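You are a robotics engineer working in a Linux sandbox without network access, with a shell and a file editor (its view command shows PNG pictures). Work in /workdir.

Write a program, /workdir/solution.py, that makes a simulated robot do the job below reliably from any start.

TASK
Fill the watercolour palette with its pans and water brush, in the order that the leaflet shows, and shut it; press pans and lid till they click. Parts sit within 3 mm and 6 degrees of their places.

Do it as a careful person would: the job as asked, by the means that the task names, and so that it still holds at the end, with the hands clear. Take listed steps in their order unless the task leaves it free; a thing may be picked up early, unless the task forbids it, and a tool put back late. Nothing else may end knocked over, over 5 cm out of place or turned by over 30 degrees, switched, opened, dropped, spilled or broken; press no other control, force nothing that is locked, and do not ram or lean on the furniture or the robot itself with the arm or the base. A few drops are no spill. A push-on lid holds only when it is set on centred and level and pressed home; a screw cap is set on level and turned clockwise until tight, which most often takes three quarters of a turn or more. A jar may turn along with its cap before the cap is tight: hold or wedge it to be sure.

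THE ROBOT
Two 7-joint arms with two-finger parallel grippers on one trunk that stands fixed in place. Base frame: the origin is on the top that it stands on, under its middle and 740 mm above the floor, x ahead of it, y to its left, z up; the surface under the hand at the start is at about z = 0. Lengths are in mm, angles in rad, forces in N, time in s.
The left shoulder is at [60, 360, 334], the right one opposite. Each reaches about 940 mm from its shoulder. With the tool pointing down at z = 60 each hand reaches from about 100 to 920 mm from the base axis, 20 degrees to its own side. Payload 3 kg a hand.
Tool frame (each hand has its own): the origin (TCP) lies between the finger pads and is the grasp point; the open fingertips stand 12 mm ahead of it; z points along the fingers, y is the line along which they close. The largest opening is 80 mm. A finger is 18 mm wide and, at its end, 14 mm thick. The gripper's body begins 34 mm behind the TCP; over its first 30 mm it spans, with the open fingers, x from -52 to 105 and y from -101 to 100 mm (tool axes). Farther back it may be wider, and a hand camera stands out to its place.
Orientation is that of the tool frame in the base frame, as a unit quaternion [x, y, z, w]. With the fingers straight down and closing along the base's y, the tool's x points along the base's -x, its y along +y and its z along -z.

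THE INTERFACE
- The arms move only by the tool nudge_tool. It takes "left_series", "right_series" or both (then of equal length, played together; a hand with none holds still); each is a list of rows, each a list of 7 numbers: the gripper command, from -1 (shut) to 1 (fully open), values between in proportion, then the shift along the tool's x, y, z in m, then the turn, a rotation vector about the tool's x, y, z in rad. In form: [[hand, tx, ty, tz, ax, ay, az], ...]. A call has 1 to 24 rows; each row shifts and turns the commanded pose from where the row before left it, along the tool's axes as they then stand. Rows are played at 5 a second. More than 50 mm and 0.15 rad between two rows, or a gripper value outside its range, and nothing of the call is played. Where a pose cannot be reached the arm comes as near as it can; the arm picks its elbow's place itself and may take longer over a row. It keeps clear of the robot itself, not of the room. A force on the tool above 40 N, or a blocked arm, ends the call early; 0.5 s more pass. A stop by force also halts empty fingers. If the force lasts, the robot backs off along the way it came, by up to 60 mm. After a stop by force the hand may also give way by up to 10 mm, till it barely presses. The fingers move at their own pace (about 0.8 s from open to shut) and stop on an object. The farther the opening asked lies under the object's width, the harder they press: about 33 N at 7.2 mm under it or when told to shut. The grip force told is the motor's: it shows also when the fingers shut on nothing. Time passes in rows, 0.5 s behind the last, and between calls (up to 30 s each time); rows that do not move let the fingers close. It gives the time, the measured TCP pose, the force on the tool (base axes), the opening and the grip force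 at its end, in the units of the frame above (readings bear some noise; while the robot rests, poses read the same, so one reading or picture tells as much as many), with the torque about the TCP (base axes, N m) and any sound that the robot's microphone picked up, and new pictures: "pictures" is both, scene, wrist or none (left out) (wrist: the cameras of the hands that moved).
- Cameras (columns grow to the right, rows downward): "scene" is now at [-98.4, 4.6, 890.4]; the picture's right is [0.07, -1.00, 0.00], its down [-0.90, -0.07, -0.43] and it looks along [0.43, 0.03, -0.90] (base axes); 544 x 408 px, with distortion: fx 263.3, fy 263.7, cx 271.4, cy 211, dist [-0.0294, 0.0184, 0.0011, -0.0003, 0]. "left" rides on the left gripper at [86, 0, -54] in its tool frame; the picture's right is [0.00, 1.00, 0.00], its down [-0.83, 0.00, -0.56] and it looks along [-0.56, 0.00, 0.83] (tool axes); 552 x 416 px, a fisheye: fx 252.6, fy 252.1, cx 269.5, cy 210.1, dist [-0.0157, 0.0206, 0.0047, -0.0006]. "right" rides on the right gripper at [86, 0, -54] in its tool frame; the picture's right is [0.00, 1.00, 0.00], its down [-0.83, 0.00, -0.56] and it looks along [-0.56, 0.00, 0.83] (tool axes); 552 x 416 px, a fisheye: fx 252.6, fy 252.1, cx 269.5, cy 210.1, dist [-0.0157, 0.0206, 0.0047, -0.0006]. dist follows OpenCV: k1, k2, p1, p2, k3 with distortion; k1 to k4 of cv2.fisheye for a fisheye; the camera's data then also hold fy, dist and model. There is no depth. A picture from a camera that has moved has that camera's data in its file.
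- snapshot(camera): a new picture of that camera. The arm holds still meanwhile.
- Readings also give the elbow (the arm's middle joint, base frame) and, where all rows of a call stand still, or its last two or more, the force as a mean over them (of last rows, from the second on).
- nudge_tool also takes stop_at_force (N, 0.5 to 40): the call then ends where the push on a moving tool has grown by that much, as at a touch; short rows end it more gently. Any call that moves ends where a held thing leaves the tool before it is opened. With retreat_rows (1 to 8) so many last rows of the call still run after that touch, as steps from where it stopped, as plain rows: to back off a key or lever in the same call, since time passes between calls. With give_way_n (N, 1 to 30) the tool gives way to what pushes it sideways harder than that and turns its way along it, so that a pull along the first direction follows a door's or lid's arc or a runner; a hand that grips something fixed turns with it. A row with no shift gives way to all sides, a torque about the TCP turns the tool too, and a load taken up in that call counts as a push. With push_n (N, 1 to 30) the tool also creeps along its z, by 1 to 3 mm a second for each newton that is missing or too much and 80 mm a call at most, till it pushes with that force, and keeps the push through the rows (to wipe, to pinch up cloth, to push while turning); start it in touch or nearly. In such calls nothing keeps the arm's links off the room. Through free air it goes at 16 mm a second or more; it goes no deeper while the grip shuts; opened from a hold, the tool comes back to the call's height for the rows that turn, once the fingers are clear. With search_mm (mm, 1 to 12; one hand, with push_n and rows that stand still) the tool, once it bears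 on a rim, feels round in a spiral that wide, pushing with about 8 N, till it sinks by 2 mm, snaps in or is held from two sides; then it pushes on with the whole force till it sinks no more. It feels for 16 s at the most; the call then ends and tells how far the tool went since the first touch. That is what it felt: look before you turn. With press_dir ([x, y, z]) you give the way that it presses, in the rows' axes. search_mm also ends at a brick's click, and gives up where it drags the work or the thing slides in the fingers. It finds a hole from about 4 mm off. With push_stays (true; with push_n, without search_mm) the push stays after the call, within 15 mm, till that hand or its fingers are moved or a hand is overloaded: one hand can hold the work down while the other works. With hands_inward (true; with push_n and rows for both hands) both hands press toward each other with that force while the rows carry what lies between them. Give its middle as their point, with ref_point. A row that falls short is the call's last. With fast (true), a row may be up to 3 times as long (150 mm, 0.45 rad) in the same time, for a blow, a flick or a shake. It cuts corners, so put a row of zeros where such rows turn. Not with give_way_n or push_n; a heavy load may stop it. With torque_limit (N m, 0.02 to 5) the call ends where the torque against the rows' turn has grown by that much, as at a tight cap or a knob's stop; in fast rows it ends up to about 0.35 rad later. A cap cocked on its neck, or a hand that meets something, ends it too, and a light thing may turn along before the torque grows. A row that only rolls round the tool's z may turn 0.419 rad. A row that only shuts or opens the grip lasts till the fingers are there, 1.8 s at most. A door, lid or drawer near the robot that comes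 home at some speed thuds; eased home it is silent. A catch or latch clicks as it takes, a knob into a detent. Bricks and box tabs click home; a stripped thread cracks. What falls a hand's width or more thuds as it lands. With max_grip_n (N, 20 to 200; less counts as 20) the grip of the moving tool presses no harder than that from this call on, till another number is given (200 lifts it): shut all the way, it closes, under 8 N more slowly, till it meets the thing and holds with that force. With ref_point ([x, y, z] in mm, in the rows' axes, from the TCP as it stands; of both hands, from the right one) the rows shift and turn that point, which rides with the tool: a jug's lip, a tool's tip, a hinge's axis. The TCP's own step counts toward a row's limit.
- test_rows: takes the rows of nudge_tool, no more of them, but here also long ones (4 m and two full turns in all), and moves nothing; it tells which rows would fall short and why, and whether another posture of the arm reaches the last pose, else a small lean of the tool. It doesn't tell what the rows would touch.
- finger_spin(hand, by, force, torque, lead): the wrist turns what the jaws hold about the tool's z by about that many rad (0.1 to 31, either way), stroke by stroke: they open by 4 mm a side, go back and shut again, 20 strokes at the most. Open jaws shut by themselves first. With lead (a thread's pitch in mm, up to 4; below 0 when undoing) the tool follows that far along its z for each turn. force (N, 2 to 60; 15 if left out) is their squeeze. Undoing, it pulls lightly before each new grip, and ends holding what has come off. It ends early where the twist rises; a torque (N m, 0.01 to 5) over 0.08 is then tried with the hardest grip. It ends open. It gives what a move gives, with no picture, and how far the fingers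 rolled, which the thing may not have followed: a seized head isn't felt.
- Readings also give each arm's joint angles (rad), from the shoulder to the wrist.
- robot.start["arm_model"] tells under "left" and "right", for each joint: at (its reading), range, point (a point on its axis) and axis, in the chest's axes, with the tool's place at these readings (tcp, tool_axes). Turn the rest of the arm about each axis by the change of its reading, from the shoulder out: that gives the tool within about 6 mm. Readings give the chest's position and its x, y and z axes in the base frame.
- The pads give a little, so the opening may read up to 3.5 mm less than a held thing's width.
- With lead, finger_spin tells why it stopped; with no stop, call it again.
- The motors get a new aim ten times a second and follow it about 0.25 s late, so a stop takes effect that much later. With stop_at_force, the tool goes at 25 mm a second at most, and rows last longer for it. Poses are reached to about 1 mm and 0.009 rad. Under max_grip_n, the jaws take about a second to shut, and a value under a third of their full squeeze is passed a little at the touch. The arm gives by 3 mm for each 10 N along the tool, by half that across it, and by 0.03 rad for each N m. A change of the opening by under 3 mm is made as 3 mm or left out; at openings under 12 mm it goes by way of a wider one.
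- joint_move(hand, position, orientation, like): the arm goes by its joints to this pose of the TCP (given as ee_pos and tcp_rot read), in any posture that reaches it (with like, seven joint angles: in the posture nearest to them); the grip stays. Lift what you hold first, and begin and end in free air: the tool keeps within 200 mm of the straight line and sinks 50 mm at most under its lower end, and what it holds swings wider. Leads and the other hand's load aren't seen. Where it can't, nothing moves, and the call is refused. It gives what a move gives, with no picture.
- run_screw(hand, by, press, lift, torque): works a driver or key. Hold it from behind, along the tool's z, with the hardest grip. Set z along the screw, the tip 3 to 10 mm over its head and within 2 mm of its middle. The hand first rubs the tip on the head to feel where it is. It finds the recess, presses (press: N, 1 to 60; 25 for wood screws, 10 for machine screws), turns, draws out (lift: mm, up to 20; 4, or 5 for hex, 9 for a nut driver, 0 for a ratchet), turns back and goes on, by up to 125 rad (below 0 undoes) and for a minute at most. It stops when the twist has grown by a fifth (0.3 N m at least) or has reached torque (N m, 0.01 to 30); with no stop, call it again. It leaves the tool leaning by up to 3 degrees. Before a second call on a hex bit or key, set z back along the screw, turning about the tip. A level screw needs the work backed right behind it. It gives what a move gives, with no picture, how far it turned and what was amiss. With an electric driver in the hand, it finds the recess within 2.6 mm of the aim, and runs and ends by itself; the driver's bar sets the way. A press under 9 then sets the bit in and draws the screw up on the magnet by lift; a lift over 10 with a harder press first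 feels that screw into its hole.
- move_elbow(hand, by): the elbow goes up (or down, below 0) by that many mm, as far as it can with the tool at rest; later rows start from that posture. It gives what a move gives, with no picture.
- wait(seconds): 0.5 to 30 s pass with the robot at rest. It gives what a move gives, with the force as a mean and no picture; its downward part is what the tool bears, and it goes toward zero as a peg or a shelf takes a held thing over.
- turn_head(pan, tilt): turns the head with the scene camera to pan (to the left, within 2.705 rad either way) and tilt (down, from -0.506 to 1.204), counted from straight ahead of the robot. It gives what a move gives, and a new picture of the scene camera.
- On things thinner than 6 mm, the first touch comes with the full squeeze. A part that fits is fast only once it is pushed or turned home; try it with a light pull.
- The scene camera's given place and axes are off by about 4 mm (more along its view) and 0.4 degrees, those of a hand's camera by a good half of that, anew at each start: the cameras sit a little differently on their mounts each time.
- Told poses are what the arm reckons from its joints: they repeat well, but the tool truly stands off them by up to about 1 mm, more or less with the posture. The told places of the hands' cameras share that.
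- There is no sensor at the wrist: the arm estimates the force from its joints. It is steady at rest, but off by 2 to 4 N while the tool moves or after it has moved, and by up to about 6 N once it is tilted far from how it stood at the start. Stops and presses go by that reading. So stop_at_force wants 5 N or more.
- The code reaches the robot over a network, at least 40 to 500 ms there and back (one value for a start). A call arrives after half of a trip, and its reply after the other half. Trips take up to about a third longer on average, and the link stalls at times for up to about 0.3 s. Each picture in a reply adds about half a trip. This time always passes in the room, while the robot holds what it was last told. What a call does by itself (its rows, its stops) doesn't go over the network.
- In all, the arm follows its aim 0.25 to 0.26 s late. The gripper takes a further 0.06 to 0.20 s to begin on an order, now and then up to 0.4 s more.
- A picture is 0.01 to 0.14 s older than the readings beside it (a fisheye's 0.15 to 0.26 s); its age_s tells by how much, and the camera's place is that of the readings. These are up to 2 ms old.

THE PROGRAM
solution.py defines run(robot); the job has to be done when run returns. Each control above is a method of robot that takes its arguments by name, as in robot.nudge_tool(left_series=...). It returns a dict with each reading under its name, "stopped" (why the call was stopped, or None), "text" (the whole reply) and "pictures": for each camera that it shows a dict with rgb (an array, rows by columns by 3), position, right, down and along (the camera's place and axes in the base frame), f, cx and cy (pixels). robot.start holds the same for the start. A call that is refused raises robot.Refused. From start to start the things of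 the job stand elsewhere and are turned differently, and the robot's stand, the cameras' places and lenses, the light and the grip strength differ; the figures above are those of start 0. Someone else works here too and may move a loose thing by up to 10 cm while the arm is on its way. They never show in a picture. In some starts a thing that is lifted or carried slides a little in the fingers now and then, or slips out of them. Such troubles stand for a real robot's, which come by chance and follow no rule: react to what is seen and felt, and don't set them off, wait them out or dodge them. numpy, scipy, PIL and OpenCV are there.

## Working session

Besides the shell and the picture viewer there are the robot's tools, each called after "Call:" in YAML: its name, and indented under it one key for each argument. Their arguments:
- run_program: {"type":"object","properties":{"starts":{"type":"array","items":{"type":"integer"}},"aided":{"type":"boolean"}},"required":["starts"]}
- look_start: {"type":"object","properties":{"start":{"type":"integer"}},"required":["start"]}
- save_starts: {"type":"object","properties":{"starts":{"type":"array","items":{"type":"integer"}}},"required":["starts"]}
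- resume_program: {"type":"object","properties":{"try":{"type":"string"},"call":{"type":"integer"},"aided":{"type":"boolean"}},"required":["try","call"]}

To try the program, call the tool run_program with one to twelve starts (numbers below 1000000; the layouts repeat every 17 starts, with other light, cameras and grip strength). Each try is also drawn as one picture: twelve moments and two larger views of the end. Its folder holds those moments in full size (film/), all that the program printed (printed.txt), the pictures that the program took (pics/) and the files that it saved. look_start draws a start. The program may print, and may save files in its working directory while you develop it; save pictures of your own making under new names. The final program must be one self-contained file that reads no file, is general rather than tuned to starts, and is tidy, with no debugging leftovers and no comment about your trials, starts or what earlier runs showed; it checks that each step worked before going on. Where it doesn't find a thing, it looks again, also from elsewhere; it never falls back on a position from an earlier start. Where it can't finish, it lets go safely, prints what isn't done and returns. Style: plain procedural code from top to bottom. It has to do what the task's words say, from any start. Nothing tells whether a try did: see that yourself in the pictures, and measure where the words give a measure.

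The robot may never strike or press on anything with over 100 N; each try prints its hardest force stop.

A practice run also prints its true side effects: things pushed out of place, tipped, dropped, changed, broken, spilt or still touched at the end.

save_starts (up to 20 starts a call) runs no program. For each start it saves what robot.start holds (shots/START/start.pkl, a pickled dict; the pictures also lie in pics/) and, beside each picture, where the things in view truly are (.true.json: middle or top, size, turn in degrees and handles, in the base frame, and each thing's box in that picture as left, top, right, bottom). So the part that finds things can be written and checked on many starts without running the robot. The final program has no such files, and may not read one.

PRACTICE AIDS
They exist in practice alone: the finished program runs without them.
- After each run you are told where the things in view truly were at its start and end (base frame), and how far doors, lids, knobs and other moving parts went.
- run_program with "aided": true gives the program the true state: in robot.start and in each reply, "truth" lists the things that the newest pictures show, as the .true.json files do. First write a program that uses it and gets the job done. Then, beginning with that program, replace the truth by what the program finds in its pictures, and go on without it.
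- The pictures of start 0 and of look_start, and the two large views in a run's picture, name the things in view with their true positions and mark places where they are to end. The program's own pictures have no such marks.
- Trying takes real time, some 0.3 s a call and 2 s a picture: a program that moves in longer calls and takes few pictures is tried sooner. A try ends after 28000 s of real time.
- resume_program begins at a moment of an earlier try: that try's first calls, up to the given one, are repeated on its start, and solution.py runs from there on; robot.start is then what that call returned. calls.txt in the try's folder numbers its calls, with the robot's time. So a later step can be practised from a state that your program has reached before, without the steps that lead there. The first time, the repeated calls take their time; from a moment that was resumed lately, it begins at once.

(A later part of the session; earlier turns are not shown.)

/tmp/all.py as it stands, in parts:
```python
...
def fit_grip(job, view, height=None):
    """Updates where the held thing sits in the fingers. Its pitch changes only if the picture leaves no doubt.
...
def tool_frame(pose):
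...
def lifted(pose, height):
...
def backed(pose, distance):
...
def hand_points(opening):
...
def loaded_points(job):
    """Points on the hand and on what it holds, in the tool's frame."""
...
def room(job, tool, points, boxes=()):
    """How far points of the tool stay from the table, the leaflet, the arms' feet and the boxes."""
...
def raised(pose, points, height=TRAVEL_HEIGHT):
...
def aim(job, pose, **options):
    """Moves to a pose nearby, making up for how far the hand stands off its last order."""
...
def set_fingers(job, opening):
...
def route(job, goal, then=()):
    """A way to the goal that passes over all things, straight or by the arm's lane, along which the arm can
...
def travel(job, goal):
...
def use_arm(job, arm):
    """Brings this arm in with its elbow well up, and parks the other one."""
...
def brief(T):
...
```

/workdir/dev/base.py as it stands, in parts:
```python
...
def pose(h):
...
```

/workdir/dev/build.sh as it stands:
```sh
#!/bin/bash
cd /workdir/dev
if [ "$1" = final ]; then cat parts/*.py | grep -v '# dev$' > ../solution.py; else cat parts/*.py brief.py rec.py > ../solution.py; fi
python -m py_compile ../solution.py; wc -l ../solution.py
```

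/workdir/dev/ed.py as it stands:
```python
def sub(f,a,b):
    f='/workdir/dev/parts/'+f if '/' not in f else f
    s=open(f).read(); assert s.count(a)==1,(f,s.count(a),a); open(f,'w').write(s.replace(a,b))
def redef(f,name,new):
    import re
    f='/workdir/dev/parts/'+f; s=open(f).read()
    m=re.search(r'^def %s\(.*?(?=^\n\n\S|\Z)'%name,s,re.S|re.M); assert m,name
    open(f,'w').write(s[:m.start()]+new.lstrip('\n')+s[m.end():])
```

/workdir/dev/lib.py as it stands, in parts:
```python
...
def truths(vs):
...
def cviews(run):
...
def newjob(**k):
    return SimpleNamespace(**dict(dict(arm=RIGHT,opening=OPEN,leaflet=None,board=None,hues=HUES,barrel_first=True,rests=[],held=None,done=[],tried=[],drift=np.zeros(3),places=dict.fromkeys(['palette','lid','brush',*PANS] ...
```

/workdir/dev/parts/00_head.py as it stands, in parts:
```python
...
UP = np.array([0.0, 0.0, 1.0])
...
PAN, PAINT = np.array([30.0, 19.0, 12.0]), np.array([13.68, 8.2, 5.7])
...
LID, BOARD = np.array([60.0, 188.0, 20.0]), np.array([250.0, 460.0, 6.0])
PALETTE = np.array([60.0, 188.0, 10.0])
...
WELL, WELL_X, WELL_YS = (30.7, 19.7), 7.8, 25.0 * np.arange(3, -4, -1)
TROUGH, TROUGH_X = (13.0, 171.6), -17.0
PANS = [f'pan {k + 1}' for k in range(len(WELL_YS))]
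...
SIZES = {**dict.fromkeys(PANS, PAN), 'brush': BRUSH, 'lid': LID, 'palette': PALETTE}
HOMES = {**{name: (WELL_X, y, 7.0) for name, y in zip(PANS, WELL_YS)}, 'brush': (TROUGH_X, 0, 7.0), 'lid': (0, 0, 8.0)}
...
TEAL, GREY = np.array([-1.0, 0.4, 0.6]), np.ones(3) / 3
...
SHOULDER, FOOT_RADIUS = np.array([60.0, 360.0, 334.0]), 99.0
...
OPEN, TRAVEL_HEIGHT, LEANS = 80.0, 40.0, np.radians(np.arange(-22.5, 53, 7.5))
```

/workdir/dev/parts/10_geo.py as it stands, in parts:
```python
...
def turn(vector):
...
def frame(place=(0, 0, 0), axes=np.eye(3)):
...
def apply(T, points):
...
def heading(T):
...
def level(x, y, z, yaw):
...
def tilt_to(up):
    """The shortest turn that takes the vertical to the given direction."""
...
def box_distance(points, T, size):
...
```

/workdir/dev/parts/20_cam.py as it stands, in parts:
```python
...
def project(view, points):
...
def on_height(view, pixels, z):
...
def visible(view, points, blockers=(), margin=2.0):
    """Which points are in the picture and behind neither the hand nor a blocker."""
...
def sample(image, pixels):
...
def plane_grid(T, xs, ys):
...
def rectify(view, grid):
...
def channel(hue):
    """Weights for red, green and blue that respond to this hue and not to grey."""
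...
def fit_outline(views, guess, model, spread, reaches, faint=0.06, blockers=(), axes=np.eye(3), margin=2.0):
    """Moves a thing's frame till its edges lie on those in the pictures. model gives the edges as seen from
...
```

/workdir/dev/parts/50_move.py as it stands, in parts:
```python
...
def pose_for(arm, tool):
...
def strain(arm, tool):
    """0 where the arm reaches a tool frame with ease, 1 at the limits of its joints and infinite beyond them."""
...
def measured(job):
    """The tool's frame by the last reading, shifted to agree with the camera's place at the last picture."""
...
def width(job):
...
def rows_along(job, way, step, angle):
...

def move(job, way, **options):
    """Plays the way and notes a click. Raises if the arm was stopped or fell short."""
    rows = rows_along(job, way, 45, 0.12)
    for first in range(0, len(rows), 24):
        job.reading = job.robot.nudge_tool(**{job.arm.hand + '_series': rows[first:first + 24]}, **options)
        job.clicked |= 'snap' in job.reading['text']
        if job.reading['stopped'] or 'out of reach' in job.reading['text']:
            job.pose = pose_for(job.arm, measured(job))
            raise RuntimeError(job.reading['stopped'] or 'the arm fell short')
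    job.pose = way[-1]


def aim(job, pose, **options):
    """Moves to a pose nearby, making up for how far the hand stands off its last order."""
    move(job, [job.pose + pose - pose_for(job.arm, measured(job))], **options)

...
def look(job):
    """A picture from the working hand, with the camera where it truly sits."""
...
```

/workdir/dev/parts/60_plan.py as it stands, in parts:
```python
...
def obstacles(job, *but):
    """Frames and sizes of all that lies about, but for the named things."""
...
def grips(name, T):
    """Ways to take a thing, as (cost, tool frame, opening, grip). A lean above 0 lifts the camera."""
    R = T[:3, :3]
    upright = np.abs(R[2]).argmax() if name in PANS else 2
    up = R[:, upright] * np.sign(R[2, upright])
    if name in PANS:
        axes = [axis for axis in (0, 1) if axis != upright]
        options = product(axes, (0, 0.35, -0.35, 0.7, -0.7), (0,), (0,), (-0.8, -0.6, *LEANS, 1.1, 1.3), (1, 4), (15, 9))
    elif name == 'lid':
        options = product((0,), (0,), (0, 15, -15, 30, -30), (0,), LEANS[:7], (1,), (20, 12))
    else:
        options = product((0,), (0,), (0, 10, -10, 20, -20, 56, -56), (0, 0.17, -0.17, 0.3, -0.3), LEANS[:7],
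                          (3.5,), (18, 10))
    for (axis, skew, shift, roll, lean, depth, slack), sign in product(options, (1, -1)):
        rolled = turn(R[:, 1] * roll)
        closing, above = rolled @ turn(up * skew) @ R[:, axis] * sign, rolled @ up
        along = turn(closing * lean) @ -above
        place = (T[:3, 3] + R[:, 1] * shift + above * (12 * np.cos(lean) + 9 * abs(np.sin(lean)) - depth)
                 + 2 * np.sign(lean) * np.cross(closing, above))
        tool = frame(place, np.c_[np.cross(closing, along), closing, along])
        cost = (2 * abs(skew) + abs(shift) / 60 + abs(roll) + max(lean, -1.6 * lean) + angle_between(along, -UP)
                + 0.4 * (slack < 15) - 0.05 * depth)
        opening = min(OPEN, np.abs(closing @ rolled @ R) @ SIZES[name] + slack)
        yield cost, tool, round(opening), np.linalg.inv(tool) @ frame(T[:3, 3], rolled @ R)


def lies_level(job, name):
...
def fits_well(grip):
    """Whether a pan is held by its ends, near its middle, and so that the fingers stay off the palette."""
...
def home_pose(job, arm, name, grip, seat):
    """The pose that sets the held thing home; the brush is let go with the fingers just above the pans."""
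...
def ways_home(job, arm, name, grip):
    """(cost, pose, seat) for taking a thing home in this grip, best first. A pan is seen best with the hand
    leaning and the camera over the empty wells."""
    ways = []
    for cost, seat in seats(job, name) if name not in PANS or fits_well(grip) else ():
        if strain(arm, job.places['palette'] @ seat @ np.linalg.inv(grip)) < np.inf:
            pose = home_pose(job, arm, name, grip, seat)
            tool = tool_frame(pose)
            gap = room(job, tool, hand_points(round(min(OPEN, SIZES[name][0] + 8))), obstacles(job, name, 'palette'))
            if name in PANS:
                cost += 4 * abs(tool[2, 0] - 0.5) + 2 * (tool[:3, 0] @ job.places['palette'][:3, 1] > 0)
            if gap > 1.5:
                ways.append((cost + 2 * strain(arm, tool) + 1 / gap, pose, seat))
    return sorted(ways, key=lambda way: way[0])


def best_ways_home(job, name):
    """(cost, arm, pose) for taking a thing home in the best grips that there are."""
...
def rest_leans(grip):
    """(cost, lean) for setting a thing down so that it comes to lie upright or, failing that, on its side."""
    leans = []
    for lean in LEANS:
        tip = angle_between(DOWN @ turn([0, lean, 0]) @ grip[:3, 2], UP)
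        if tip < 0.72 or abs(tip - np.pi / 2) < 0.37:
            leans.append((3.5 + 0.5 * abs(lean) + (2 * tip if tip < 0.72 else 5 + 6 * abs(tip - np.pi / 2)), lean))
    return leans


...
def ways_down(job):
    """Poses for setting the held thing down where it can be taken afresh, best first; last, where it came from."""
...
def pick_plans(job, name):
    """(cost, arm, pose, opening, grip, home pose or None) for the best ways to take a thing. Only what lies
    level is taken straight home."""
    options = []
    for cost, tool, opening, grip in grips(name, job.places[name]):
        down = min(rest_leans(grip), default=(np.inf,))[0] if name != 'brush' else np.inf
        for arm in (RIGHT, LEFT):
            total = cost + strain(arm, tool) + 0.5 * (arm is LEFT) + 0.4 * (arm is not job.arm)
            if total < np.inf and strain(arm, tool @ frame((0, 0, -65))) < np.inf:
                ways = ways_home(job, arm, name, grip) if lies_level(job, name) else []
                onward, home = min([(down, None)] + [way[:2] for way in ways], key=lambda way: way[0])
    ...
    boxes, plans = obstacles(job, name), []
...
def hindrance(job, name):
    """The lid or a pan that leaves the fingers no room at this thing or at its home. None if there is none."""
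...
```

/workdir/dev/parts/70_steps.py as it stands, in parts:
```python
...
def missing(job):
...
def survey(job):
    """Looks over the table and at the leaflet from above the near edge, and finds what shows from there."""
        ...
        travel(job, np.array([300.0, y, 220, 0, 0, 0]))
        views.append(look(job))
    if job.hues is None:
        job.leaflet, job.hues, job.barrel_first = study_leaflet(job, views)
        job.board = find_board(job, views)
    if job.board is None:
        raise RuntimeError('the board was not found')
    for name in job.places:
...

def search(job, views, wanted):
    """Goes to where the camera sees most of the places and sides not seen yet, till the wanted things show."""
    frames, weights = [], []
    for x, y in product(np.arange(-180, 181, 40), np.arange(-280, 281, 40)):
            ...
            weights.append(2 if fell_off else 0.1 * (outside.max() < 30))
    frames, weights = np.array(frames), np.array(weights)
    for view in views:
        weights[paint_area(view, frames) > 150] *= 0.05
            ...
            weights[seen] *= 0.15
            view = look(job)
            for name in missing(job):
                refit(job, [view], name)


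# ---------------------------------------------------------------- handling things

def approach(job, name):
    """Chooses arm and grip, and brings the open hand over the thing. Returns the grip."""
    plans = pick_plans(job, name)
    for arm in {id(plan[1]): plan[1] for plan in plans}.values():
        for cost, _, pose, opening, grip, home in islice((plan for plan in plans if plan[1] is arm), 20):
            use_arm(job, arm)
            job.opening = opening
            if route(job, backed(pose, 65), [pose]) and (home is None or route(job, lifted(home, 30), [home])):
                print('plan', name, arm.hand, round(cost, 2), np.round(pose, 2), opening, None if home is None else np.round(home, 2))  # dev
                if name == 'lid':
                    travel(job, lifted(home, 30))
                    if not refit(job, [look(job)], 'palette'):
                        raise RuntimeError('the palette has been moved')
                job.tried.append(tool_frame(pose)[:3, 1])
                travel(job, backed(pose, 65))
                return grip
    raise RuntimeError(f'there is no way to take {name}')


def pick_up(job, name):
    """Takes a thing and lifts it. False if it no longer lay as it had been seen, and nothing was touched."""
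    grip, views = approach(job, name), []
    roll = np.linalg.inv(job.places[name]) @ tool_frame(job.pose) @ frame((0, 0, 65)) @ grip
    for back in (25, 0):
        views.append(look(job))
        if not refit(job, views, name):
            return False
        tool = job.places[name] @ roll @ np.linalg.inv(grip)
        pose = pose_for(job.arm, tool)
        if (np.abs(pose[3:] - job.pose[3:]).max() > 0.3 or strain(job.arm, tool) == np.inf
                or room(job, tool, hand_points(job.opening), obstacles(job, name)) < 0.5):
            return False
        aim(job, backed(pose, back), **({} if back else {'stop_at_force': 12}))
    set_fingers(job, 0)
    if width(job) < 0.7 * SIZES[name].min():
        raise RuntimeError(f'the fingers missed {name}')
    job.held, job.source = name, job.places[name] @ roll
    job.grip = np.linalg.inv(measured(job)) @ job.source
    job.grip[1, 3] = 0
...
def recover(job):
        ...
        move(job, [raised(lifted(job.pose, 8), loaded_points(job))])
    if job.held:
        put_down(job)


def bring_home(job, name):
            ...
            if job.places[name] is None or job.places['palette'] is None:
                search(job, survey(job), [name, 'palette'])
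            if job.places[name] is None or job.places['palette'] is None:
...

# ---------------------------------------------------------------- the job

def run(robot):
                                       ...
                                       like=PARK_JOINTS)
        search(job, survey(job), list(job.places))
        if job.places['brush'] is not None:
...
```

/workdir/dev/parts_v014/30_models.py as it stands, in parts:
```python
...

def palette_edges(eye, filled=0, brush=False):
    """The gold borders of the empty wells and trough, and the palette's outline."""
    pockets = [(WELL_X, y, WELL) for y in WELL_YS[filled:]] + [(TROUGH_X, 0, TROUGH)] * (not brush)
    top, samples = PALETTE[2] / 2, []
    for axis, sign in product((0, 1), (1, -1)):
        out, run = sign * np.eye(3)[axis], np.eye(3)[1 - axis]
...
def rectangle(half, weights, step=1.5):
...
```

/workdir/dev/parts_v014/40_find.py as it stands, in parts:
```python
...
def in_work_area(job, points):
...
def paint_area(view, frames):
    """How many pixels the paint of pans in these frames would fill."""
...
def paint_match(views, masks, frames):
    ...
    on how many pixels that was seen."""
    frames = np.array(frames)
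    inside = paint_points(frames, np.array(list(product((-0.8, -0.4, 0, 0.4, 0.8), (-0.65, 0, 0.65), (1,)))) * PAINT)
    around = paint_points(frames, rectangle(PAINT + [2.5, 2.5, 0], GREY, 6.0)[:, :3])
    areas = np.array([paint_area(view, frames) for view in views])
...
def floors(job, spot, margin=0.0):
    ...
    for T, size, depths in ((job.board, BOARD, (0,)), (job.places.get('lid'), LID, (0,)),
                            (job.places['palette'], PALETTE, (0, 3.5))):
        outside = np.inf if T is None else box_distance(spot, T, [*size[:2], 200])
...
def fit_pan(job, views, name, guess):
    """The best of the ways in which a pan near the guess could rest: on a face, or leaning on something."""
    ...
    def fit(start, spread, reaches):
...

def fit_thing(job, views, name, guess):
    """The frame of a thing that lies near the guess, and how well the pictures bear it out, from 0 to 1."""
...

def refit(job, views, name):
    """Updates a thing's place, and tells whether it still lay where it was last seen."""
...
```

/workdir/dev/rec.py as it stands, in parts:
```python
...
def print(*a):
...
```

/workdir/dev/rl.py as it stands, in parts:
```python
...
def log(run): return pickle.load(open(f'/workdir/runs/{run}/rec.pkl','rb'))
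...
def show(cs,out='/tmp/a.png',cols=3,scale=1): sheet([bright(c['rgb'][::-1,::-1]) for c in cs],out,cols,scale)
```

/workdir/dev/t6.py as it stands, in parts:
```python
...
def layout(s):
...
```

```bash
cd /workdir/dev; python - <<'E'
from ed import *
P='60_plan.py'
sub(P,"leans.append((3.5 + 0.5","leans.append((2.3 + 0.5")
sub(P,"        if strain(arm, job.places['palette'] @ seat @ np.linalg.inv(grip)) < np.inf:","        if strain(arm, job.places['palette'] @ seat @ np.linalg.inv(grip)) < 0.55:")
sub(P,"""    options = []
    for cost, tool, opening, grip in grips(name, job.places[name]):
        down = min(rest_leans(grip), default=(np.inf,))[0] if name != 'brush' else np.inf
""","""    options, afresh = [], min((way[0] for way in best_ways_home(job, name)), default=0) + job.regrips
    for cost, tool, opening, grip in grips(name, job.places[name]):
        down = afresh + min(rest_leans(grip), default=(np.inf,))[0] if name != 'brush' else np.inf
""")
M='50_move.py'
redef(M,'move','''
def move(job, way, **options):
    """Plays the way and notes a click. Raises if the arm was stopped, fell short or lost what it held."""
    rows = rows_along(job, way, 30 if job.held else 45, 0.12)
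    for first in range(0, len(rows), 24):
        job.reading = job.robot.nudge_tool(**{job.arm.hand + '_series': rows[first:first + 24]}, **options)
        job.clicked |= 'snap' in job.reading['text']
        stop = job.reading['stopped'] or 'the arm fell short' * ('out of reach' in job.reading['text'])
        if job.held and ('left the tool' in stop or width(job) < 0.7 * SIZES[job.held].min()):
            job.held, stop = None, 'it slipped out of the fingers'
        if stop:
            job.pose = pose_for(job.arm, measured(job))
            raise RuntimeError(stop)
    job.pose = way[-1]
''')
F='40_find.py'
sub(F,"(job.places['palette'], PALETTE, (0, 3.5))):","(job.places['palette'], PALETTE, (0, 3.5) + (-8,) * bool(job.done))):")
redef(F,'fit_thing','''
def fit_palette(job, views, guess):
    filled, brush = [job.hues[name] for name in PANS if name in job.done], 'brush' in job.done
    blockers = [(views[-1]['tool'] @ job.grip, SIZES[job.held])] if job.held else []
    blockers += [(guess @ frame(HOMES[name] - UP), SIZES[name]) for name in job.done]
    T, share, hits = fit_outline(views, level(*guess[:2, 3], BOARD[2] + PALETTE[2] / 2, heading(guess)),
                                 lambda eye: palette_edges(eye, filled, brush), [6, 6, 2, 0.004, 0.004, 0.1],
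                                 (4, 2, 1, 1), blockers=blockers)
    return T, (share - 0.15) * (hits > 35)


def fit_thing(job, views, name, guess):
    """The frame of a thing that lies near the guess, and how well the pictures bear it out, from 0 to 1.
    The lid and the brush keep the height and slope of the guess unless they clearly lie otherwise."""
    if name == 'palette':
        return fit_palette(job, views, guess)
    if name in PANS:
        return fit_pan(job, views, name, guess)
    model, faint, roll = (lid_edges, 0.025, 1) if name == 'lid' else (brush_edges, 0.06, 0.01)
    kept, freed = (fit_outline(views, guess, model, [6, 6, z, tilt, tilt * roll, 0.1], (6, 4, 2, 1.2, 1.2), faint,
                               axes=guess[:3, :3]) for z, tilt in ((0.5, 0.003), (5, 0.15)))
    T, share, hits = freed if freed[1] > kept[1] + 0.15 else kept
    return T, share * (hits > 25)
''')
sub(F,"def refit(job, views, name):",'''def find_bare_pan(job, views, name):
    """The frame of a pan that turns its paint away, from a patch in the last picture that is brighter than all
    four of its sides. None if there is none."""
    view, xs, guesses = views[-1], np.arange(-220, 221.0), []
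    ground = plane_grid(frame((*view['eye'][:2], 12)), xs, xs)
    free = in_work_area(job, ground) & (np.linalg.norm(ground[..., :2] - SHOULDER[:2], axis=2) > FOOT_RADIUS)
    for T, size in obstacles(job, name)[:-1]:
        free &= box_distance(ground, T, size) > 12
    for floor, tip in product((0, BOARD[2]), ([np.pi, 0, 0], [np.pi / 2, 0, 0], [0, np.pi / 2, 0])):
        size = np.abs(turn(tip)) @ PAN
        grid = ground + (floor + size[2] - 12) * UP
        rgb, seen = rectify(view, grid)
        light = cv2.GaussianBlur(np.log(rgb.min(axis=2) + 10), (0, 0), 1)
        sides = np.split(rectangle(0.97 * size / 2, GREY, 3.0), np.cumsum(np.maximum((0.97 * size - 3) // 3, 2)[[1, 1, 0]]).astype(int))
        for yaw in np.radians(np.arange(0, 180, 10)):
            R = turn([0, 0, yaw])
            steps = [np.mean([s * np.roll(light, -np.rint(R @ (p[:3] - 2 * s * p[6:9])).astype(int)[:2], axis=(0, 1))
                              for p in side[[0, len(side) // 2, -1]] for s in (1, -1)], axis=0) for side in sides]
            score = np.min(steps, axis=0) * seen * free
            place = grid.reshape(-1, 3)[score.argmax()] - size[2] / 2 * UP
            guesses.append((score.max(), frame(place, R @ turn(tip))))
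    fits = []
    for _, guess in sorted(guesses, key=lambda guess: -guess[0])[:5]:
        for half in (0, np.pi):
            T, merit = fit_pan(job, [view], name, frame(guess[:3, 3], turn([0, 0, half]) @ guess[:3, :3]))
            fits.append((merit - sum(paint_area(other, T[None])[0] for other in views) / 500, T))
    merit, T = max(fits, key=lambda fit: fit[0])
    print('   bare', round(merit, 2), brief(T), [round(g[0], 3) for g in sorted(guesses, key=lambda guess: -guess[0])[:2]])  # dev
    return T if merit > 0.45 else None


def refit(job, views, name):''')
sub('30_models.py','''def palette_edges(eye, filled=0, brush=False):
    """The gold borders of the empty wells and trough, and the palette's outline."""
    pockets = [(WELL_X, y, WELL) for y in WELL_YS[filled:]] + [(TROUGH_X, 0, TROUGH)] * (not brush)
    top, samples = PALETTE[2] / 2, []
''','''def palette_edges(eye, filled, brush):
    """The gold borders of the empty wells and trough, the palette's outline, and the paint in the filled wells."""
    pockets = [(WELL_X, y, WELL) for y in WELL_YS[len(filled):]] + [(TROUGH_X, 0, TROUGH)] * (not brush)
    top = PALETTE[2] / 2
    samples = [rectangle(PAINT, channel(hue), 2.5) + np.r_[HOMES[name], np.zeros(9)] for name, hue in zip(PANS, filled)]
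''')
S='70_steps.py'
sub(S,'''def search(job, views, wanted):
    """Goes to where the camera sees most of the places and sides not seen yet, till the wanted things show."""
''','''def search(job, wanted):
    """Surveys the table, then goes to where the camera sees most of the places and sides not seen yet, first of
    all near where the hand last worked, till the wanted things show."""
    last, views = job.pose[:2], survey(job)
''')
sub(S,"    frames, weights = np.array(frames), np.array(weights)\n","    frames = np.array(frames)\n    weights = weights * (1 + 30 * (len(wanted) < 3) * np.exp(-((frames[:, :2, 3] - last) ** 2).sum(axis=1) / 5000))\n")
sub(S,"""            view = look(job)
            for name in missing(job):
                refit(job, [view], name)
""","""            views.append(look(job))
            for name in missing(job):
                refit(job, views[-1:], name)
            for name in [name for name in missing(job) if name in PANS and name in wanted][:1]:
                job.places[name] = find_bare_pan(job, views, name)
""")
sub(S,"search(job, survey(job), [name, 'palette'])","search(job, [name, 'palette'])")
sub(S,"search(job, survey(job), list(job.places))","search(job, list(job.places))")
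sub('lib.py' if 0 else '/workdir/dev/lib.py',"tried=[],","tried=[],regrips=0,")
E
cat > t11.py <<'E'
from t6 import *
for run,s,first,name in (('014_start5',5,99,'pan 2'),('012_start3',3,64,'pan 7'),('014_start6',6,88,'pan 7')):
    vs=cviews(run); job=layout(s)
    for n in PANS: job.places[n]=None
    P=[np.array(t['centre']) for t in truths(vs) if 'pan' in t['name'] and t['tilt']>80][-1]; print(run,P)
    last={}
    for v in vs[first:]:
        for t in v['truth']:
            if 'pan' in t['name'] and t['tilt']<80: last[tuple(t['centre'])]=level(*t['centre'],np.radians(t['yaw']-90))
    for n,T in zip([n for n in PANS if n!=name],last.values()): job.places[n]=T
    for i in range(first+3,min(first+17,len(vs))):
        t0=time.time(); print(i,round(np.linalg.norm(vs[i]['eye']-P)),'vis' if visible(vs[i],P[None])[0] else '---',end='')
        T=find_bare_pan(job,vs[first:i+1],name)
    print(time.time()-t0)
E
python t11.py
```

```text
014_start5 [192. 570.   6.]
102 452 ---   bare -0.04 (306.8 380.3 21.0 | -7.4 -89.7 yaw 175.3) [np.float32(0.409), np.float32(0.374)]
103 253 vis   bare 0.33 (253.3 492.7 21.0 | 0.9 -90.0 yaw -179.4) [np.float32(0.16), np.float32(0.147)]
104 597 ---   bare 0.08 (162.9 247.3 15.0 | 62.6 -64.6 yaw -135.9) [np.float32(0.125), np.float32(0.124)]
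105 411 vis   bare -0.17 (366.1 549.0 21.0 | 19.4 -87.9 yaw -167.6) [np.float32(0.084), np.float32(0.077)]
106 221 vis   bare 0.57 (191.6 570.0 6.0 | -21.0 -178.8 yaw 39.3) [np.float32(0.197), np.float32(0.172)]
107 448 ---   bare 0.11 (218.7 287.8 21.0 | -89.9 -3.2 yaw 92.0) [np.float32(0.101), np.float32(0.097)]
108 551 vis   bare 0.09 (305.4 381.6 21.0 | -89.5 9.2 yaw 84.1) [np.float32(0.486), np.float32(0.454)]
109 312 ---   bare 0.13 (319.7 522.6 12.0 | 178.7 21.6 yaw -79.4) [np.float32(0.079), np.float32(0.079)]
110 415 ---   bare -0.96 (305.9 369.2 21.0 | -8.6 -89.6 yaw 174.5) [np.float32(0.44), np.float32(0.436)]
111 315 vis   bare -0.96 (443.3 606.3 21.0 | 51.1 74.1 yaw -34.6) [np.float32(0.104), np.float32(0.103)]
112 597 ---   bare -0.68 (464.3 174.7 9.5 | 0.2 90.0 yaw 89.9) [np.float32(0.094), np.float32(0.093)]
113 272 ---   bare 0.03 (158.7 374.6 15.0 | 2.6 -90.0 yaw -178.3) [np.float32(0.111), np.float32(0.095)]
114 258 vis   bare -0.12 (217.0 495.1 21.0 | 23.8 -86.8 yaw -164.7) [np.float32(0.28), np.float32(0.277)]
115 498 vis   bare -0.67 (304.3 415.8 21.0 | -89.1 13.0 yaw 81.7) [np.float32(0.459), np.float32(0.456)]
1.4340946674346924
012_start3 [226. 471.   6.]
67 450 ---   bare -0.26 (305.1 169.0 21.0 | 4.3 -89.9 yaw -177.2) [np.float32(0.305), np.float32(0.296)]
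68 434 vis   bare -0.06 (216.2 246.4 21.0 | 1.5 90.0 yaw -0.9) [np.float32(0.248), np.float32(0.235)]
69 686 ---   bare 0.14 (350.6 -167.1 15.0 | 90.0 2.0 yaw -88.8) [np.float32(0.091), np.float32(0.085)]
70 237 vis   bare 0.57 (224.2 472.3 6.0 | -47.1 173.7 yaw 110.1) [np.float32(0.178), np.float32(0.173)]
71 556 vis   bare -0.25 (317.1 105.5 23.9 | -38.0 -101.5 yaw 146.5) [np.float32(0.313), np.float32(0.296)]
72 373 ---   bare 0.3 (303.9 144.7 21.0 | 89.9 4.1 yaw -87.4) [np.float32(0.432), np.float32(0.397)]
73 216 vis   bare -0.78 (246.3 386.0 21.0 | 77.0 -46.5 yaw -121.1) [np.float32(0.171), np.float32(0.166)]
74 400 ---   bare -0.49 (224.2 305.9 23.8 | -79.0 72.9 yaw 32.4) [np.float32(0.108), np.float32(0.101)]
75 682 vis   bare 0.0 (259.7 -68.8 15.5 | 57.9 -68.9 yaw -50.0) [np.float32(0.094), np.float32(0.087)]
76 434 ---   bare 0.08 (301.4 -120.3 15.0 | 71.5 -54.6 yaw -127.4) [np.float32(0.252), np.float32(0.234)]
77 406 ---   bare -1.26 (311.7 200.7 21.0 | 30.8 84.6 yaw -20.0) [np.float32(0.209), np.float32(0.207)]
78 212 ---   bare 0.08 (529.1 196.0 6.0 | 165.5 -70.7 yaw 134.7) [np.float32(0.087), np.float32(0.083)]
79 499 vis   bare -1.38 (312.1 115.5 21.0 | -30.8 84.6 yaw 20.0) [np.float32(0.244), np.float32(0.235)]
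80 274 vis   bare 0.57 (225.5 472.0 6.0 | -77.0 -162.7 yaw 29.0) [np.float32(0.249), np.float32(0.24)]
1.361701488494873
014_start6 [199. 376.  10.]
91 269 vis   bare 0.52 (198.0 377.2 9.5 | 8.9 89.6 yaw 84.3) [np.float32(0.214), np.float32(0.207)]
92 601 ---   bare 0.08 (261.8 -60.6 6.0 | 138.7 -114.8 yaw -169.7) [np.float32(0.083), np.float32(0.083)]
93 278 vis   bare -0.18 (321.4 349.8 15.5 | 89.6 8.0 yaw 5.1) [np.float32(0.118), np.float32(0.11)]
94 374 vis   bare -0.35 (306.5 147.7 21.0 | 19.7 -87.8 yaw -167.4) [np.float32(0.435), np.float32(0.34)]
95 502 vis   bare -0.04 (304.9 106.9 21.0 | 5.1 -89.9 yaw -176.7) [np.float32(0.407), np.float32(0.393)]
96 388 vis   bare 0.25 (226.1 -127.0 15.0 | 44.0 -78.5 yaw -150.7) [np.float32(0.132), np.float32(0.108)]
97 283 vis   bare -0.5 (455.6 301.5 21.0 | -44.4 78.3 yaw 29.6) [np.float32(0.096), np.float32(0.088)]
98 601 ---   bare 0.08 (258.1 -61.1 6.0 | 161.5 -79.5 yaw -143.0) [np.float32(0.087), np.float32(0.084)]
99 455 ---   bare -0.56 (304.3 118.3 21.0 | 10.6 -89.4 yaw -173.2) [np.float32(0.14), np.float32(0.11)]
100 531 ---   bare -0.8 (317.6 92.4 21.0 | 30.8 -84.6 yaw -160.0) [np.float32(0.201), np.float32(0.17)]
101 267 ---   bare -0.9 (412.7 151.8 21.0 | 74.5 -50.4 yaw -124.1) [np.float32(0.164), np.float32(0.164)]
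102 388 vis   bare 0.16 (447.0 478.5 6.0 | 54.3 171.6 yaw -35.0) [np.float32(0.088), np.float32(0.085)]
103 555 vis   bare -1.32 (307.8 172.3 21.0 | 45.0 77.9 yaw -30.0) [np.float32(0.199), np.float32(0.183)]
104 324 vis   bare 0.25 (213.1 361.9 12.0 | 141.7 -111.1 yaw 51.7) [np.float32(0.108), np.float32(0.099)]
1.3670175075531006
```

```bash
cd /workdir/dev; python - <<'E'
from ed import *
F='40_find.py'
redef(F,'find_bare_pan','''
def bright_patch(light, size):
    """(contrast, row, column, yaw) of the patch of this size that is most clearly brighter than all its sides."""
    found = []
    for yaw in np.radians(np.arange(0, 180, 10)):
        R, steps = turn([0, 0, yaw])[:2, :2], []
        for axis, sign in product((0, 1), (1, -1)):
            out, run = sign * R[:, axis], R[:, 1 - axis] * (size[1 - axis] / 2 - 3)
            steps.append(sum(s * np.roll(light, -np.rint(out * (size[axis] / 2 - 2 * s) + k * run).astype(int), (0, 1))
                             for k in (-1, 0, 1) for s in (1, -1)))
        contrast = np.nan_to_num(np.min(steps, axis=0))
        found.append((contrast.max(), *np.unravel_index(contrast.argmax(), contrast.shape), yaw))
    return max(found)


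def find_bare_pan(job, views, name):
    """The frame of a pan in the last picture that turns its paint away from all of them, or None."""
    view, xs, fits = views[-1], np.arange(-220, 221.0), []
    v, u = np.mgrid[:view['rgb'].shape[0], :view['rgb'].shape[1]]
    ground = on_height(view, np.c_[u.ravel(), v.ravel()], 3)
    free = visible(view, ground, [(T, size + 4) for T, size in obstacles(job, name)[:-1]]) & in_work_area(job, ground)
    free &= np.linalg.norm(ground - view['eye'], axis=1) < 340
    light = np.where(free.reshape(u.shape), np.log(view['rgb'].min(axis=2) + 10), np.nan).astype(np.float32)
    for floor, tip in product((0, BOARD[2]), ([np.pi, 0, 0], [np.pi / 2, 0, 0], [0, np.pi / 2, 0])):
        size = np.abs(turn(tip)) @ PAN
        grid = plane_grid(frame((*view['eye'][:2], floor + size[2])), xs, xs)
        _, row, column, yaw = bright_patch(cv2.GaussianBlur(sample(light, project(view, grid)), (3, 3), 1), 0.97 * size)
        for half in (0, np.pi):
            guess = frame(grid[row, column] - size[2] / 2 * UP, turn([0, 0, yaw + half]) @ turn(tip))
            T, merit = fit_pan(job, [view], name, guess)
            fits.append((T, merit - sum(paint_area(other, T[None])[0] for other in views) / 500))
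    T, merit = max(fits, key=lambda fit: fit[1])
    print('   bare', round(merit, 2), brief(T))  # dev
    return T if merit > 0.45 else None
''')
E
python t11.py 2>&1 | awk '$2<330 || $5>0.3 || /start/ || NF==1'
```

```text
014_start5 [192. 570.   6.]
103 253 vis   bare 0.52 (191.2 571.4 6.0 | -125.9 128.6 yaw -38.1)
106 221 vis   bare 0.57 (191.6 570.0 6.0 | -21.0 -178.8 yaw 39.3)
109 312 ---   bare 0.09 (321.3 517.3 12.0 | 95.5 -152.6 yaw -126.8)
111 315 vis   bare 0.16 (382.4 621.6 12.0 | 74.9 163.7 yaw 130.9)
113 272 ---   bare 0.02 (475.5 323.0 6.0 | -7.6 -179.8 yaw -43.6)
114 258 vis   bare 0.55 (191.0 570.8 6.0 | 129.4 -125.1 yaw 145.9)
0.8180763721466064
012_start3 [226. 471.   6.]
70 237 vis   bare 0.57 (224.2 472.3 6.0 | -47.1 173.7 yaw 110.1)
73 216 vis   bare 0.57 (224.2 472.1 6.0 | -85.2 158.5 yaw 136.4)
78 212 ---   bare 0.03 (282.2 344.0 12.0 | 45.7 -174.1 yaw -12.0)
80 274 vis   bare 0.57 (225.5 472.0 6.0 | -77.0 -162.7 yaw 29.0)
0.806725025177002
014_start6 [199. 376.  10.]
91 269 vis   bare 0.52 (198.0 377.1 9.5 | 9.0 89.5 yaw 84.2)
93 278 vis   bare 0.38 (196.5 375.5 9.5 | -9.1 -89.5 yaw -95.8)
97 283 vis   bare 0.35 (196.2 375.9 9.5 | -10.5 -89.4 yaw -96.7)
101 267 ---   bare 0.1 (321.8 305.3 12.0 | 88.7 -156.6 yaw 141.7)
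104 324 vis   bare 0.08 (382.3 418.7 8.5 | 56.7 162.0 yaw 135.1)
0.852877140045166
```

```bash
cd /workdir/dev; python - <<'E'
from ed import *
S='70_steps.py'; P='60_plan.py'
sub(S,'def search(job, wanted):','def search(job, wanted, near=None):')
sub(S,"all near where the hand last worked, till","all near the given spot, till")
sub(S,"last, views = job.pose[:2], survey(job)\n    frames, weights = [], []","views, frames, weights = survey(job), [], []")
sub(S,"    frames = np.array(frames)\n    weights = weights * (1 + 30 * (len(wanted) < 3) * np.exp(-((frames[:, :2, 3] - last) ** 2).sum(axis=1) / 5000))\n",
"    frames, weights = np.array(frames), np.array(weights)\n    if near is not None:\n        weights *= 1 + 30 * np.exp(-((frames[:, :2, 3] - near) ** 2).sum(axis=1) / 70 ** 2)\n")
sub(P,"options = product(axes, (0, 0.35, -0.35, 0.7, -0.7), (0,), (0,), (-0.8, -0.6, *LEANS, 1.1, 1.3), (1, 4), (15, 9))",
      "options = product(axes, (0, 0.35, -0.35, 0.7, -0.7), (0,), (0,), (-0.8, -0.6, *LEANS, 1.1, 1.3),\n                          ((1, 15), (4, 15), (1, 9), (4, 9), (-1.5, 9)))")
sub(P,"LEANS[:7], (1,), (20, 12))","LEANS[:7], ((1, 20), (1, 12)))")
sub(P,"(3.5,), (18, 10))","((3.5, 18), (3.5, 10)))")
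sub(P,"for (axis, skew, shift, roll, lean, depth, slack), sign in","for (axis, skew, shift, roll, lean, (depth, slack)), sign in")
s=open('parts/'+S).read()
a=s.index('# ---------------------------------------------------------------- handling things')
s=s[:a]+'''# ---------------------------------------------------------------- handling things

def approach(job, name):
    """Chooses arm and grip, and brings the open hand over the thing. Returns the grip."""
    plans = pick_plans(job, name)
    for arm in {plan[1].hand: plan[1] for plan in plans}.values():
        use_arm(job, arm)
        for cost, _, pose, opening, grip, home in islice((plan for plan in plans if plan[1] is arm), 20):
            job.opening = opening
            if route(job, backed(pose, 65), [pose]) and (home is None or can_reach_home(job, home)):
                print('plan', name, arm.hand, round(cost, 2), np.round(pose, 2), opening, None if home is None else np.round(home, 2))  # dev
                if name == 'lid' and home is not None:
                    travel(job, lifted(home, 30))
                    if not refit(job, [look(job)], 'palette'):
                        raise RuntimeError('the palette has been moved')
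                job.tried.append(tool_frame(pose)[:3, 1])
                travel(job, backed(pose, 65))
                return grip
    raise RuntimeError(f'there is no way to take {name}')


def can_reach_home(job, pose):
    """Whether the arm reaches a pose at the palette, with some room to spare towards its feet."""
    return route(job, lifted(pose, 30), [pose, pose - [2.5, 0, 0, 0, 0, 0]]) is not None


def pick_up(job, name):
    """Takes a thing and lifts it. False if it no longer lay as it had been seen, and nothing was touched."""
    grip, views = approach(job, name), []
    roll = np.linalg.inv(job.places[name]) @ tool_frame(job.pose) @ frame((0, 0, 65)) @ grip
    for back in (25, 0):
        views.append(look(job))
        if not refit(job, views, name):
            return False
        tool = job.places[name] @ roll @ np.linalg.inv(grip)
        pose = pose_for(job.arm, tool)
        if (np.abs(pose[3:] - job.pose[3:]).max() > 0.3 or strain(job.arm, tool) == np.inf
                or room(job, tool, hand_points(job.opening), obstacles(job, name)) < 0.5):
            return False
        aim(job, backed(pose, back), **({} if back else {'stop_at_force': 12}))
    set_fingers(job, 0)
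    if width(job) < 0.7 * SIZES[name].min():
        raise RuntimeError(f'the fingers missed {name}')
    job.held, job.source, job.clicked = name, job.places[name] @ roll, False
    job.grip = np.linalg.inv(measured(job)) @ job.source
    job.grip[1, 3] = 0
    squared = abs(grip[1, 0]) > 0.99 and abs(width(job) + 1 - SIZES[name][0]) < 1.5
    if squared:
        job.grip[:3, :3] = turn(np.cross(job.grip[:3, 0] * np.sign(job.grip[1, 0]), [0, 1, 0])) @ job.grip[:3, :3]
    job.sure = name == 'brush' or squared and lies_level(job, name)
    print('   held', name, width(job), job.sure, brief(np.linalg.inv(job.grip)))  # dev
    job.places[name] = None
    lift_hand(job)
    return True


def lift_hand(job, height=TRAVEL_HEIGHT):
    move(job, [lifted(job.pose, 8), raised(lifted(job.pose, 8), loaded_points(job), height)])


def let_go(job, slack=9):
    """Opens the fingers a little where they are, and lifts the hand clear."""
    job.held = None
    set_fingers(job, min(OPEN, width(job) + slack))
    lift_hand(job, TRAVEL_HEIGHT + 15)


def put_down(job):
    """Sets the held thing down where it can be taken afresh."""
    name = job.held
    for pose in ways_down(job):
        way = route(job, raised(pose, loaded_points(job)), [pose])
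        if way is not None:
            print('down', name, np.round(pose, 2))  # dev
            move(job, way)
            move(job, [lifted(pose, 9)], stop_at_force=15)
            with suppress(RuntimeError):
                aim(job, pose, stop_at_force=8)
            T = measured(job) @ job.grip
            let_go(job)
            axis = 2 if T[2, 2] > 0.7 else np.abs(T[2, :3]).argmax()
            job.places[name] = frame(T[:3, 3], turn(-tilt_to(T[:3, axis] * np.sign(T[2, axis]))) @ T[:3, :3])
            refit(job, [look(job)], name)
            return
    raise RuntimeError(f'there is no place to set {name} down')


def watch(job):
    """Measures the palette and the held thing in one picture."""
    view = look(job)
    fit_grip(job, view)
    if job.held != 'lid' and not refit(job, [view], 'palette'):
        raise RuntimeError('the palette has been moved')


def press(job):
    """Pushes down, a third harder each time, till something clicks or the force is firm; then eases off."""
    with suppress(RuntimeError):
        for _ in range(12):
            if job.clicked or job.reading[job.arm.hand + '_force'][2] > 28:
                break
            move(job, [lifted(job.pose, -max(1.2, (measured(job)[2, 3] - job.pose[2]) / 3))])
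            print('   press', job.reading[job.arm.hand + '_ee_pos'], job.reading[job.arm.hand + '_force'], job.clicked)  # dev
        move(job, [lifted(job.pose, 0.7 * (measured(job)[2, 3] - job.pose[2]))])


def sink_in(job, seat):
    """Lowers a pan or the lid, and feels about till it sinks past the rim."""
    name = job.held
    rim = 4.0 if name in PANS else 7.0
    offsets = [(0, 0, 0)] * (2 if name in PANS else 1) + [(0, 1, 0), (0, -1, 0), (0.8, 0, 0), (-0.8, 0, 0)]
    offsets += [(0, 0, 0.012), (0, 0, -0.012), (0, 2, 0), (0, -2, 0), *product((1.1, -1.1), (1.1, -1.1), (0,))]
    for x, y, yaw in offsets:
        pose = home_pose(job, job.arm, name, job.grip, seat @ level(x, y, 0, yaw))
        for gap in (rim + 3.5, rim + 1.8, rim - 3.3):
            aim(job, lifted(pose, gap))
        gap = measured(job)[2, 3] - pose[2]
        print('   sink', (x, y, yaw), np.round(pose_for(job.arm, measured(job)) - pose, 3), job.reading[job.arm.hand + '_force'])  # dev
        if job.clicked or gap < rim - 1.5:
            return
        if name in PANS:
            view = look(job)
            refit(job, [view], 'palette')
            fit_grip(job, view, job.places['palette'][2, 3] + HOMES[name][2] + rim)
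        move(job, [lifted(job.pose, gap - rim + 9)])
        if name in PANS and not fits_well(job.grip):
            break
    raise RuntimeError(f'{name} did not sink into its place')


def take_home(job):
    """Carries the held thing to the palette and leaves it there. False if this grip or arm won't do."""
    name = job.held
    if not (job.sure and ways_home(job, job.arm, name, job.grip)):
        return False
    fit_grip(job, look(job))
    for _, pose, seat in ways_home(job, job.arm, name, job.grip):
        way = route(job, raised(pose, loaded_points(job)), [pose])
        if way is not None:
            break
    else:
        return False
    move(job, way)
    for gap in {'brush': (12, 2, 0), 'lid': (21, 11)}.get(name, (10, 7)):
        watch(job)
        if name in PANS and not fits_well(job.grip):
            return False
        aim(job, lifted(home_pose(job, job.arm, name, job.grip, seat), gap), stop_at_force=15)
    if name != 'brush':
        sink_in(job, seat)
        press(job)
    let_go(job, 7 if name == 'brush' else 9)
    job.places[name] = job.places['palette'] @ level(*HOMES[name], heading(seat))
    return True


def lies_home(job, name):
    T = np.linalg.inv(job.places['palette'] @ frame(HOMES[name])) @ job.places[name]
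    along = T[0, 0] * (1 if job.barrel_first else -1) if name == 'brush' else abs(T[0, 0])
    return np.abs(T[:2, 3]).max() < 3 and abs(T[2, 3]) < 4 and along > 0.997 and T[2, 2] > 0.99


def settle(job, name):
    """Looks whether a thing lies in its place and, unless it has clicked there, presses on it with the fingertips.
    True if it clicks or already lies as deep as it goes."""
    for _, arm, pose in sorted(best_ways_home(job, name), key=lambda way: way[1] is not job.arm):
        use_arm(job, arm)
        if can_reach_home(job, pose):
            break
    else:
        raise RuntimeError(f'the hand cannot reach the place of {name}')
    job.opening = OPEN
    travel(job, lifted(pose, 35))
    views = [look(job)]
    if not ((name == 'lid' or refit(job, views, 'palette')) and refit(job, views, name) and lies_home(job, name)):
        return False
    print('   sits', name, brief(np.linalg.inv(job.places['palette'] @ frame(HOMES[name])) @ job.places[name]))  # dev
    if job.clicked or name == 'brush':
        return True
    fingers = hand_points(0) @ tool_frame(pose)[:3, :3].T
    tips = fingers[fingers[:, 2] < fingers[:, 2].min() + 0.5].mean(axis=0)
    pose[:3] = apply(job.places['palette'], HOMES[name] + SIZES[name] * UP / 2) - tips
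    set_fingers(job, 0)
    for gap in (9, -1.5):
        aim(job, lifted(pose, gap))
    gap = measured(job)[2, 3] - pose[2]
    print('   fingertips', gap)  # dev
    if gap < 2.8:
        press(job)
    lift_hand(job)
    return job.clicked or abs(gap) < 1


def recover(job):
    """After a mishap: sets down what the hand still holds, unless that has clicked home, and lifts the hand."""
    with suppress(RuntimeError):
        if job.held and not job.clicked:
            lift_hand(job)
            put_down(job)
    with suppress(RuntimeError):
        let_go(job)


def bring_home(job, name):
    """Takes one thing to its place, by way of the board where it needs another grip or arm."""
    job.tried, job.regrips, job.clicked, unsettled = [], 0, False, False
    for _ in range(24):
        thing = name
        try:
            if {name, 'palette'} & set(missing(job)):
                search(job, [name, 'palette'], job.pose[:2])
            if {name, 'palette'} & set(missing(job)):
                break
            if lies_home(job, name) and not unsettled:
                unsettled = not settle(job, name)
                if unsettled:
                    continue
                del job.places[name]
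                job.done.append(name)
                print('DONE', name, job.reading['t'])  # dev
                return
            thing, unsettled = hindrance(job, name) or name, False
            if pick_up(job, thing) and (thing != name or not take_home(job)):
                put_down(job)
                job.tried, job.regrips = [], job.regrips + 1
        except RuntimeError as trouble:
            print(f'{thing}: {trouble}; looking again')
            recover(job)
            job.places[thing] = job.places[name] = None
    raise RuntimeError(f'{name} could not be brought home')


'''+s[s.index('# ---------------------------------------------------------------- the job'):]
s=s.replace("""        if job.held:
            recover(job)
        job.opening = OPEN
        move(job, [raised(job.pose, loaded_points(job), 2 * TRAVEL_HEIGHT)])""","""        if job.held:
            recover(job)
        lift_hand(job, 2 * TRAVEL_HEIGHT)""")
open('parts/'+S,'w').write(s)
E
./build.sh
```

```text
1438 ../solution.py
```

Call:
run_program:
  starts: [0,5]
  aided: true

```text
start 0: the program ran to its end; ended at 350 s after 329 calls; force stops 0; side effects: none; picture: runs/016_start0/film.png
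truly, at the start (base frame, mm): water brush middle [436.0, 140.0, 24.0], turned -180.0 degrees; watercolour pan middle [235.0, -87.0, 12.0], turned 156.0 degrees; watercolour pan middle [228.0, 308.0, 12.0], turned 96.0 degrees; watercolour pan middle [244.0, -33.0, 12.0], turned -159.0 degrees; watercolour pan middle [396.0, 329.0, 12.0], turned -135.0 degrees; watercolour pan middle [355.0, -3.0, 12.0], turned -105.0 degrees; watercolour pan middle [446.0, 296.0, 12.0], turned 103.0 degrees; watercolour pan middle [436.0, 247.0, 12.0], turned -98.0 degrees; palette lid middle [360.0, 140.0, 16.0], turned -90.0 degrees; pocket palette leaflet middle [613.0, 56.0, 133.0], turned -91.0 degrees; small board middle [340.0, 140.0, 12.0], turned -90.0 degrees; watercolour palette middle [260.0, 140.0, 11.0], turned -90.0 degrees; yellow t-shirt middle [310.0, -298.0, 18.0], its own corners (two of the hem, then the upper outer ends) [[355.0, -234.0, 1.0], [324.0, -174.0, 2.0], [250.0, -244.0, 44.0], [391.0, -228.0, 16.0]], the middle of its top edge [318.0, -383.0, 34.0], 29% lying open
truly, at the end (base frame, mm): water brush middle [245.0, 143.0, 18.0], turned -180.0 degrees; watercolour pan middle [270.0, 218.0, 18.0], turned 90.0 degrees; watercolour pan middle [270.0, 193.0, 18.0], turned 90.0 degrees; watercolour pan middle [270.0, 168.0, 18.0], turned -90.0 degrees; watercolour pan middle [270.0, 143.0, 18.0], turned 90.0 degrees; watercolour pan middle [270.0, 118.0, 18.0], turned -90.0 degrees; watercolour pan middle [270.0, 93.0, 18.0], turned 90.0 degrees; watercolour pan middle [270.0, 68.0, 18.0], turned -89.0 degrees; palette lid middle [262.0, 143.0, 19.0], turned -90.0 degrees; watercolour palette middle [262.0, 143.0, 11.0], turned -90.0 degrees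; small board middle [340.0, 141.0, 12.0], turned -90.0 degrees; pocket palette leaflet middle [613.0, 56.0, 133.0], turned -91.0 degrees; yellow t-shirt middle [310.0, -298.0, 18.0], its own corners (two of the hem, then the upper outer ends) [[355.0, -234.0, 1.0], [324.0, -174.0, 2.0], [250.0, -244.0, 44.0], [391.0, -228.0, 16.0]], the middle of its top edge [318.0, -383.0, 34.0], 29% lying open
The palette is filled and shut.

start 5: the program ran to its end; ended at 490 s after 548 calls; force stops 0; side effects: none; picture: runs/016_start5/film.png
truly, at the start (base frame, mm): water brush middle [436.0, 390.0, 24.0], turned -180.0 degrees; watercolour pan middle [206.0, 193.0, 10.0], turned 67.0 degrees; watercolour pan middle [203.0, 552.0, 9.0], turned 22.0 degrees; watercolour pan middle [287.0, 213.0, 12.0], turned 153.0 degrees; watercolour pan middle [449.0, 511.0, 12.0], turned 148.0 degrees; watercolour pan middle [439.0, 212.0, 12.0], turned 83.0 degrees; watercolour pan middle [462.0, 572.0, 12.0], turned -15.0 degrees; watercolour pan middle [415.0, 562.0, 12.0], turned -131.0 degrees; palette lid middle [360.0, 390.0, 16.0], turned -90.0 degrees; small board middle [340.0, 390.0, 12.0], turned -90.0 degrees; watercolour palette middle [260.0, 390.0, 11.0], turned -90.0 degrees; pocket palette leaflet middle [600.0, 311.0, 133.0], turned -93.0 degrees; yellow t-shirt middle [310.0, -48.0, 18.0], its own corners (two of the hem, then the upper outer ends) [[355.0, 16.0, 1.0], [324.0, 77.0, 2.0], [250.0, 6.0, 44.0], [391.0, 22.0, 16.0]], the middle of its top edge [319.0, -133.0, 34.0], 29% lying open
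truly, at the end (base frame, mm): water brush middle [436.0, 390.0, 24.0], turned -180.0 degrees; watercolour pan middle [269.0, 467.0, 18.0], turned -90.0 degrees; watercolour pan middle [269.0, 442.0, 18.0], turned 90.0 degrees; watercolour pan middle [269.0, 417.0, 18.0], turned -90.0 degrees; watercolour pan middle [269.0, 392.0, 18.0], turned 90.0 degrees; watercolour pan middle [269.0, 367.0, 18.0], turned 90.0 degrees; watercolour pan middle [503.0, 566.0, 10.0], turned -41.0 degrees; watercolour pan middle [415.0, 562.0, 12.0], turned -131.0 degrees; palette lid middle [360.0, 390.0, 16.0], turned -90.0 degrees; yellow t-shirt middle [310.0, -48.0, 18.0], its own corners (two of the hem, then the upper outer ends) [[355.0, 16.0, 1.0], [324.0, 77.0, 2.0], [250.0, 6.0, 44.0], [391.0, 22.0, 16.0]], the middle of its top edge [319.0, -133.0, 34.0], 29% lying open; watercolour palette middle [261.0, 392.0, 11.0], turned -90.0 degrees; folded teal t-shirt middle [350.0, -383.0, 31.0], turned -89.0 degrees; small board middle [340.0, 390.0, 12.0], turned -90.0 degrees; folded teal t-shirt middle [358.0, -378.0, 10.0], turned -91.0 degrees
pan 6: there is no clear way for the arm; looking again
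pan 6: there is no clear way for the arm; looking again
pan 6: there is no clear way for the arm; looking again
Stopped: pan 6 could not be brought home
Not done: pan 6, pan 7, brush, lid
```

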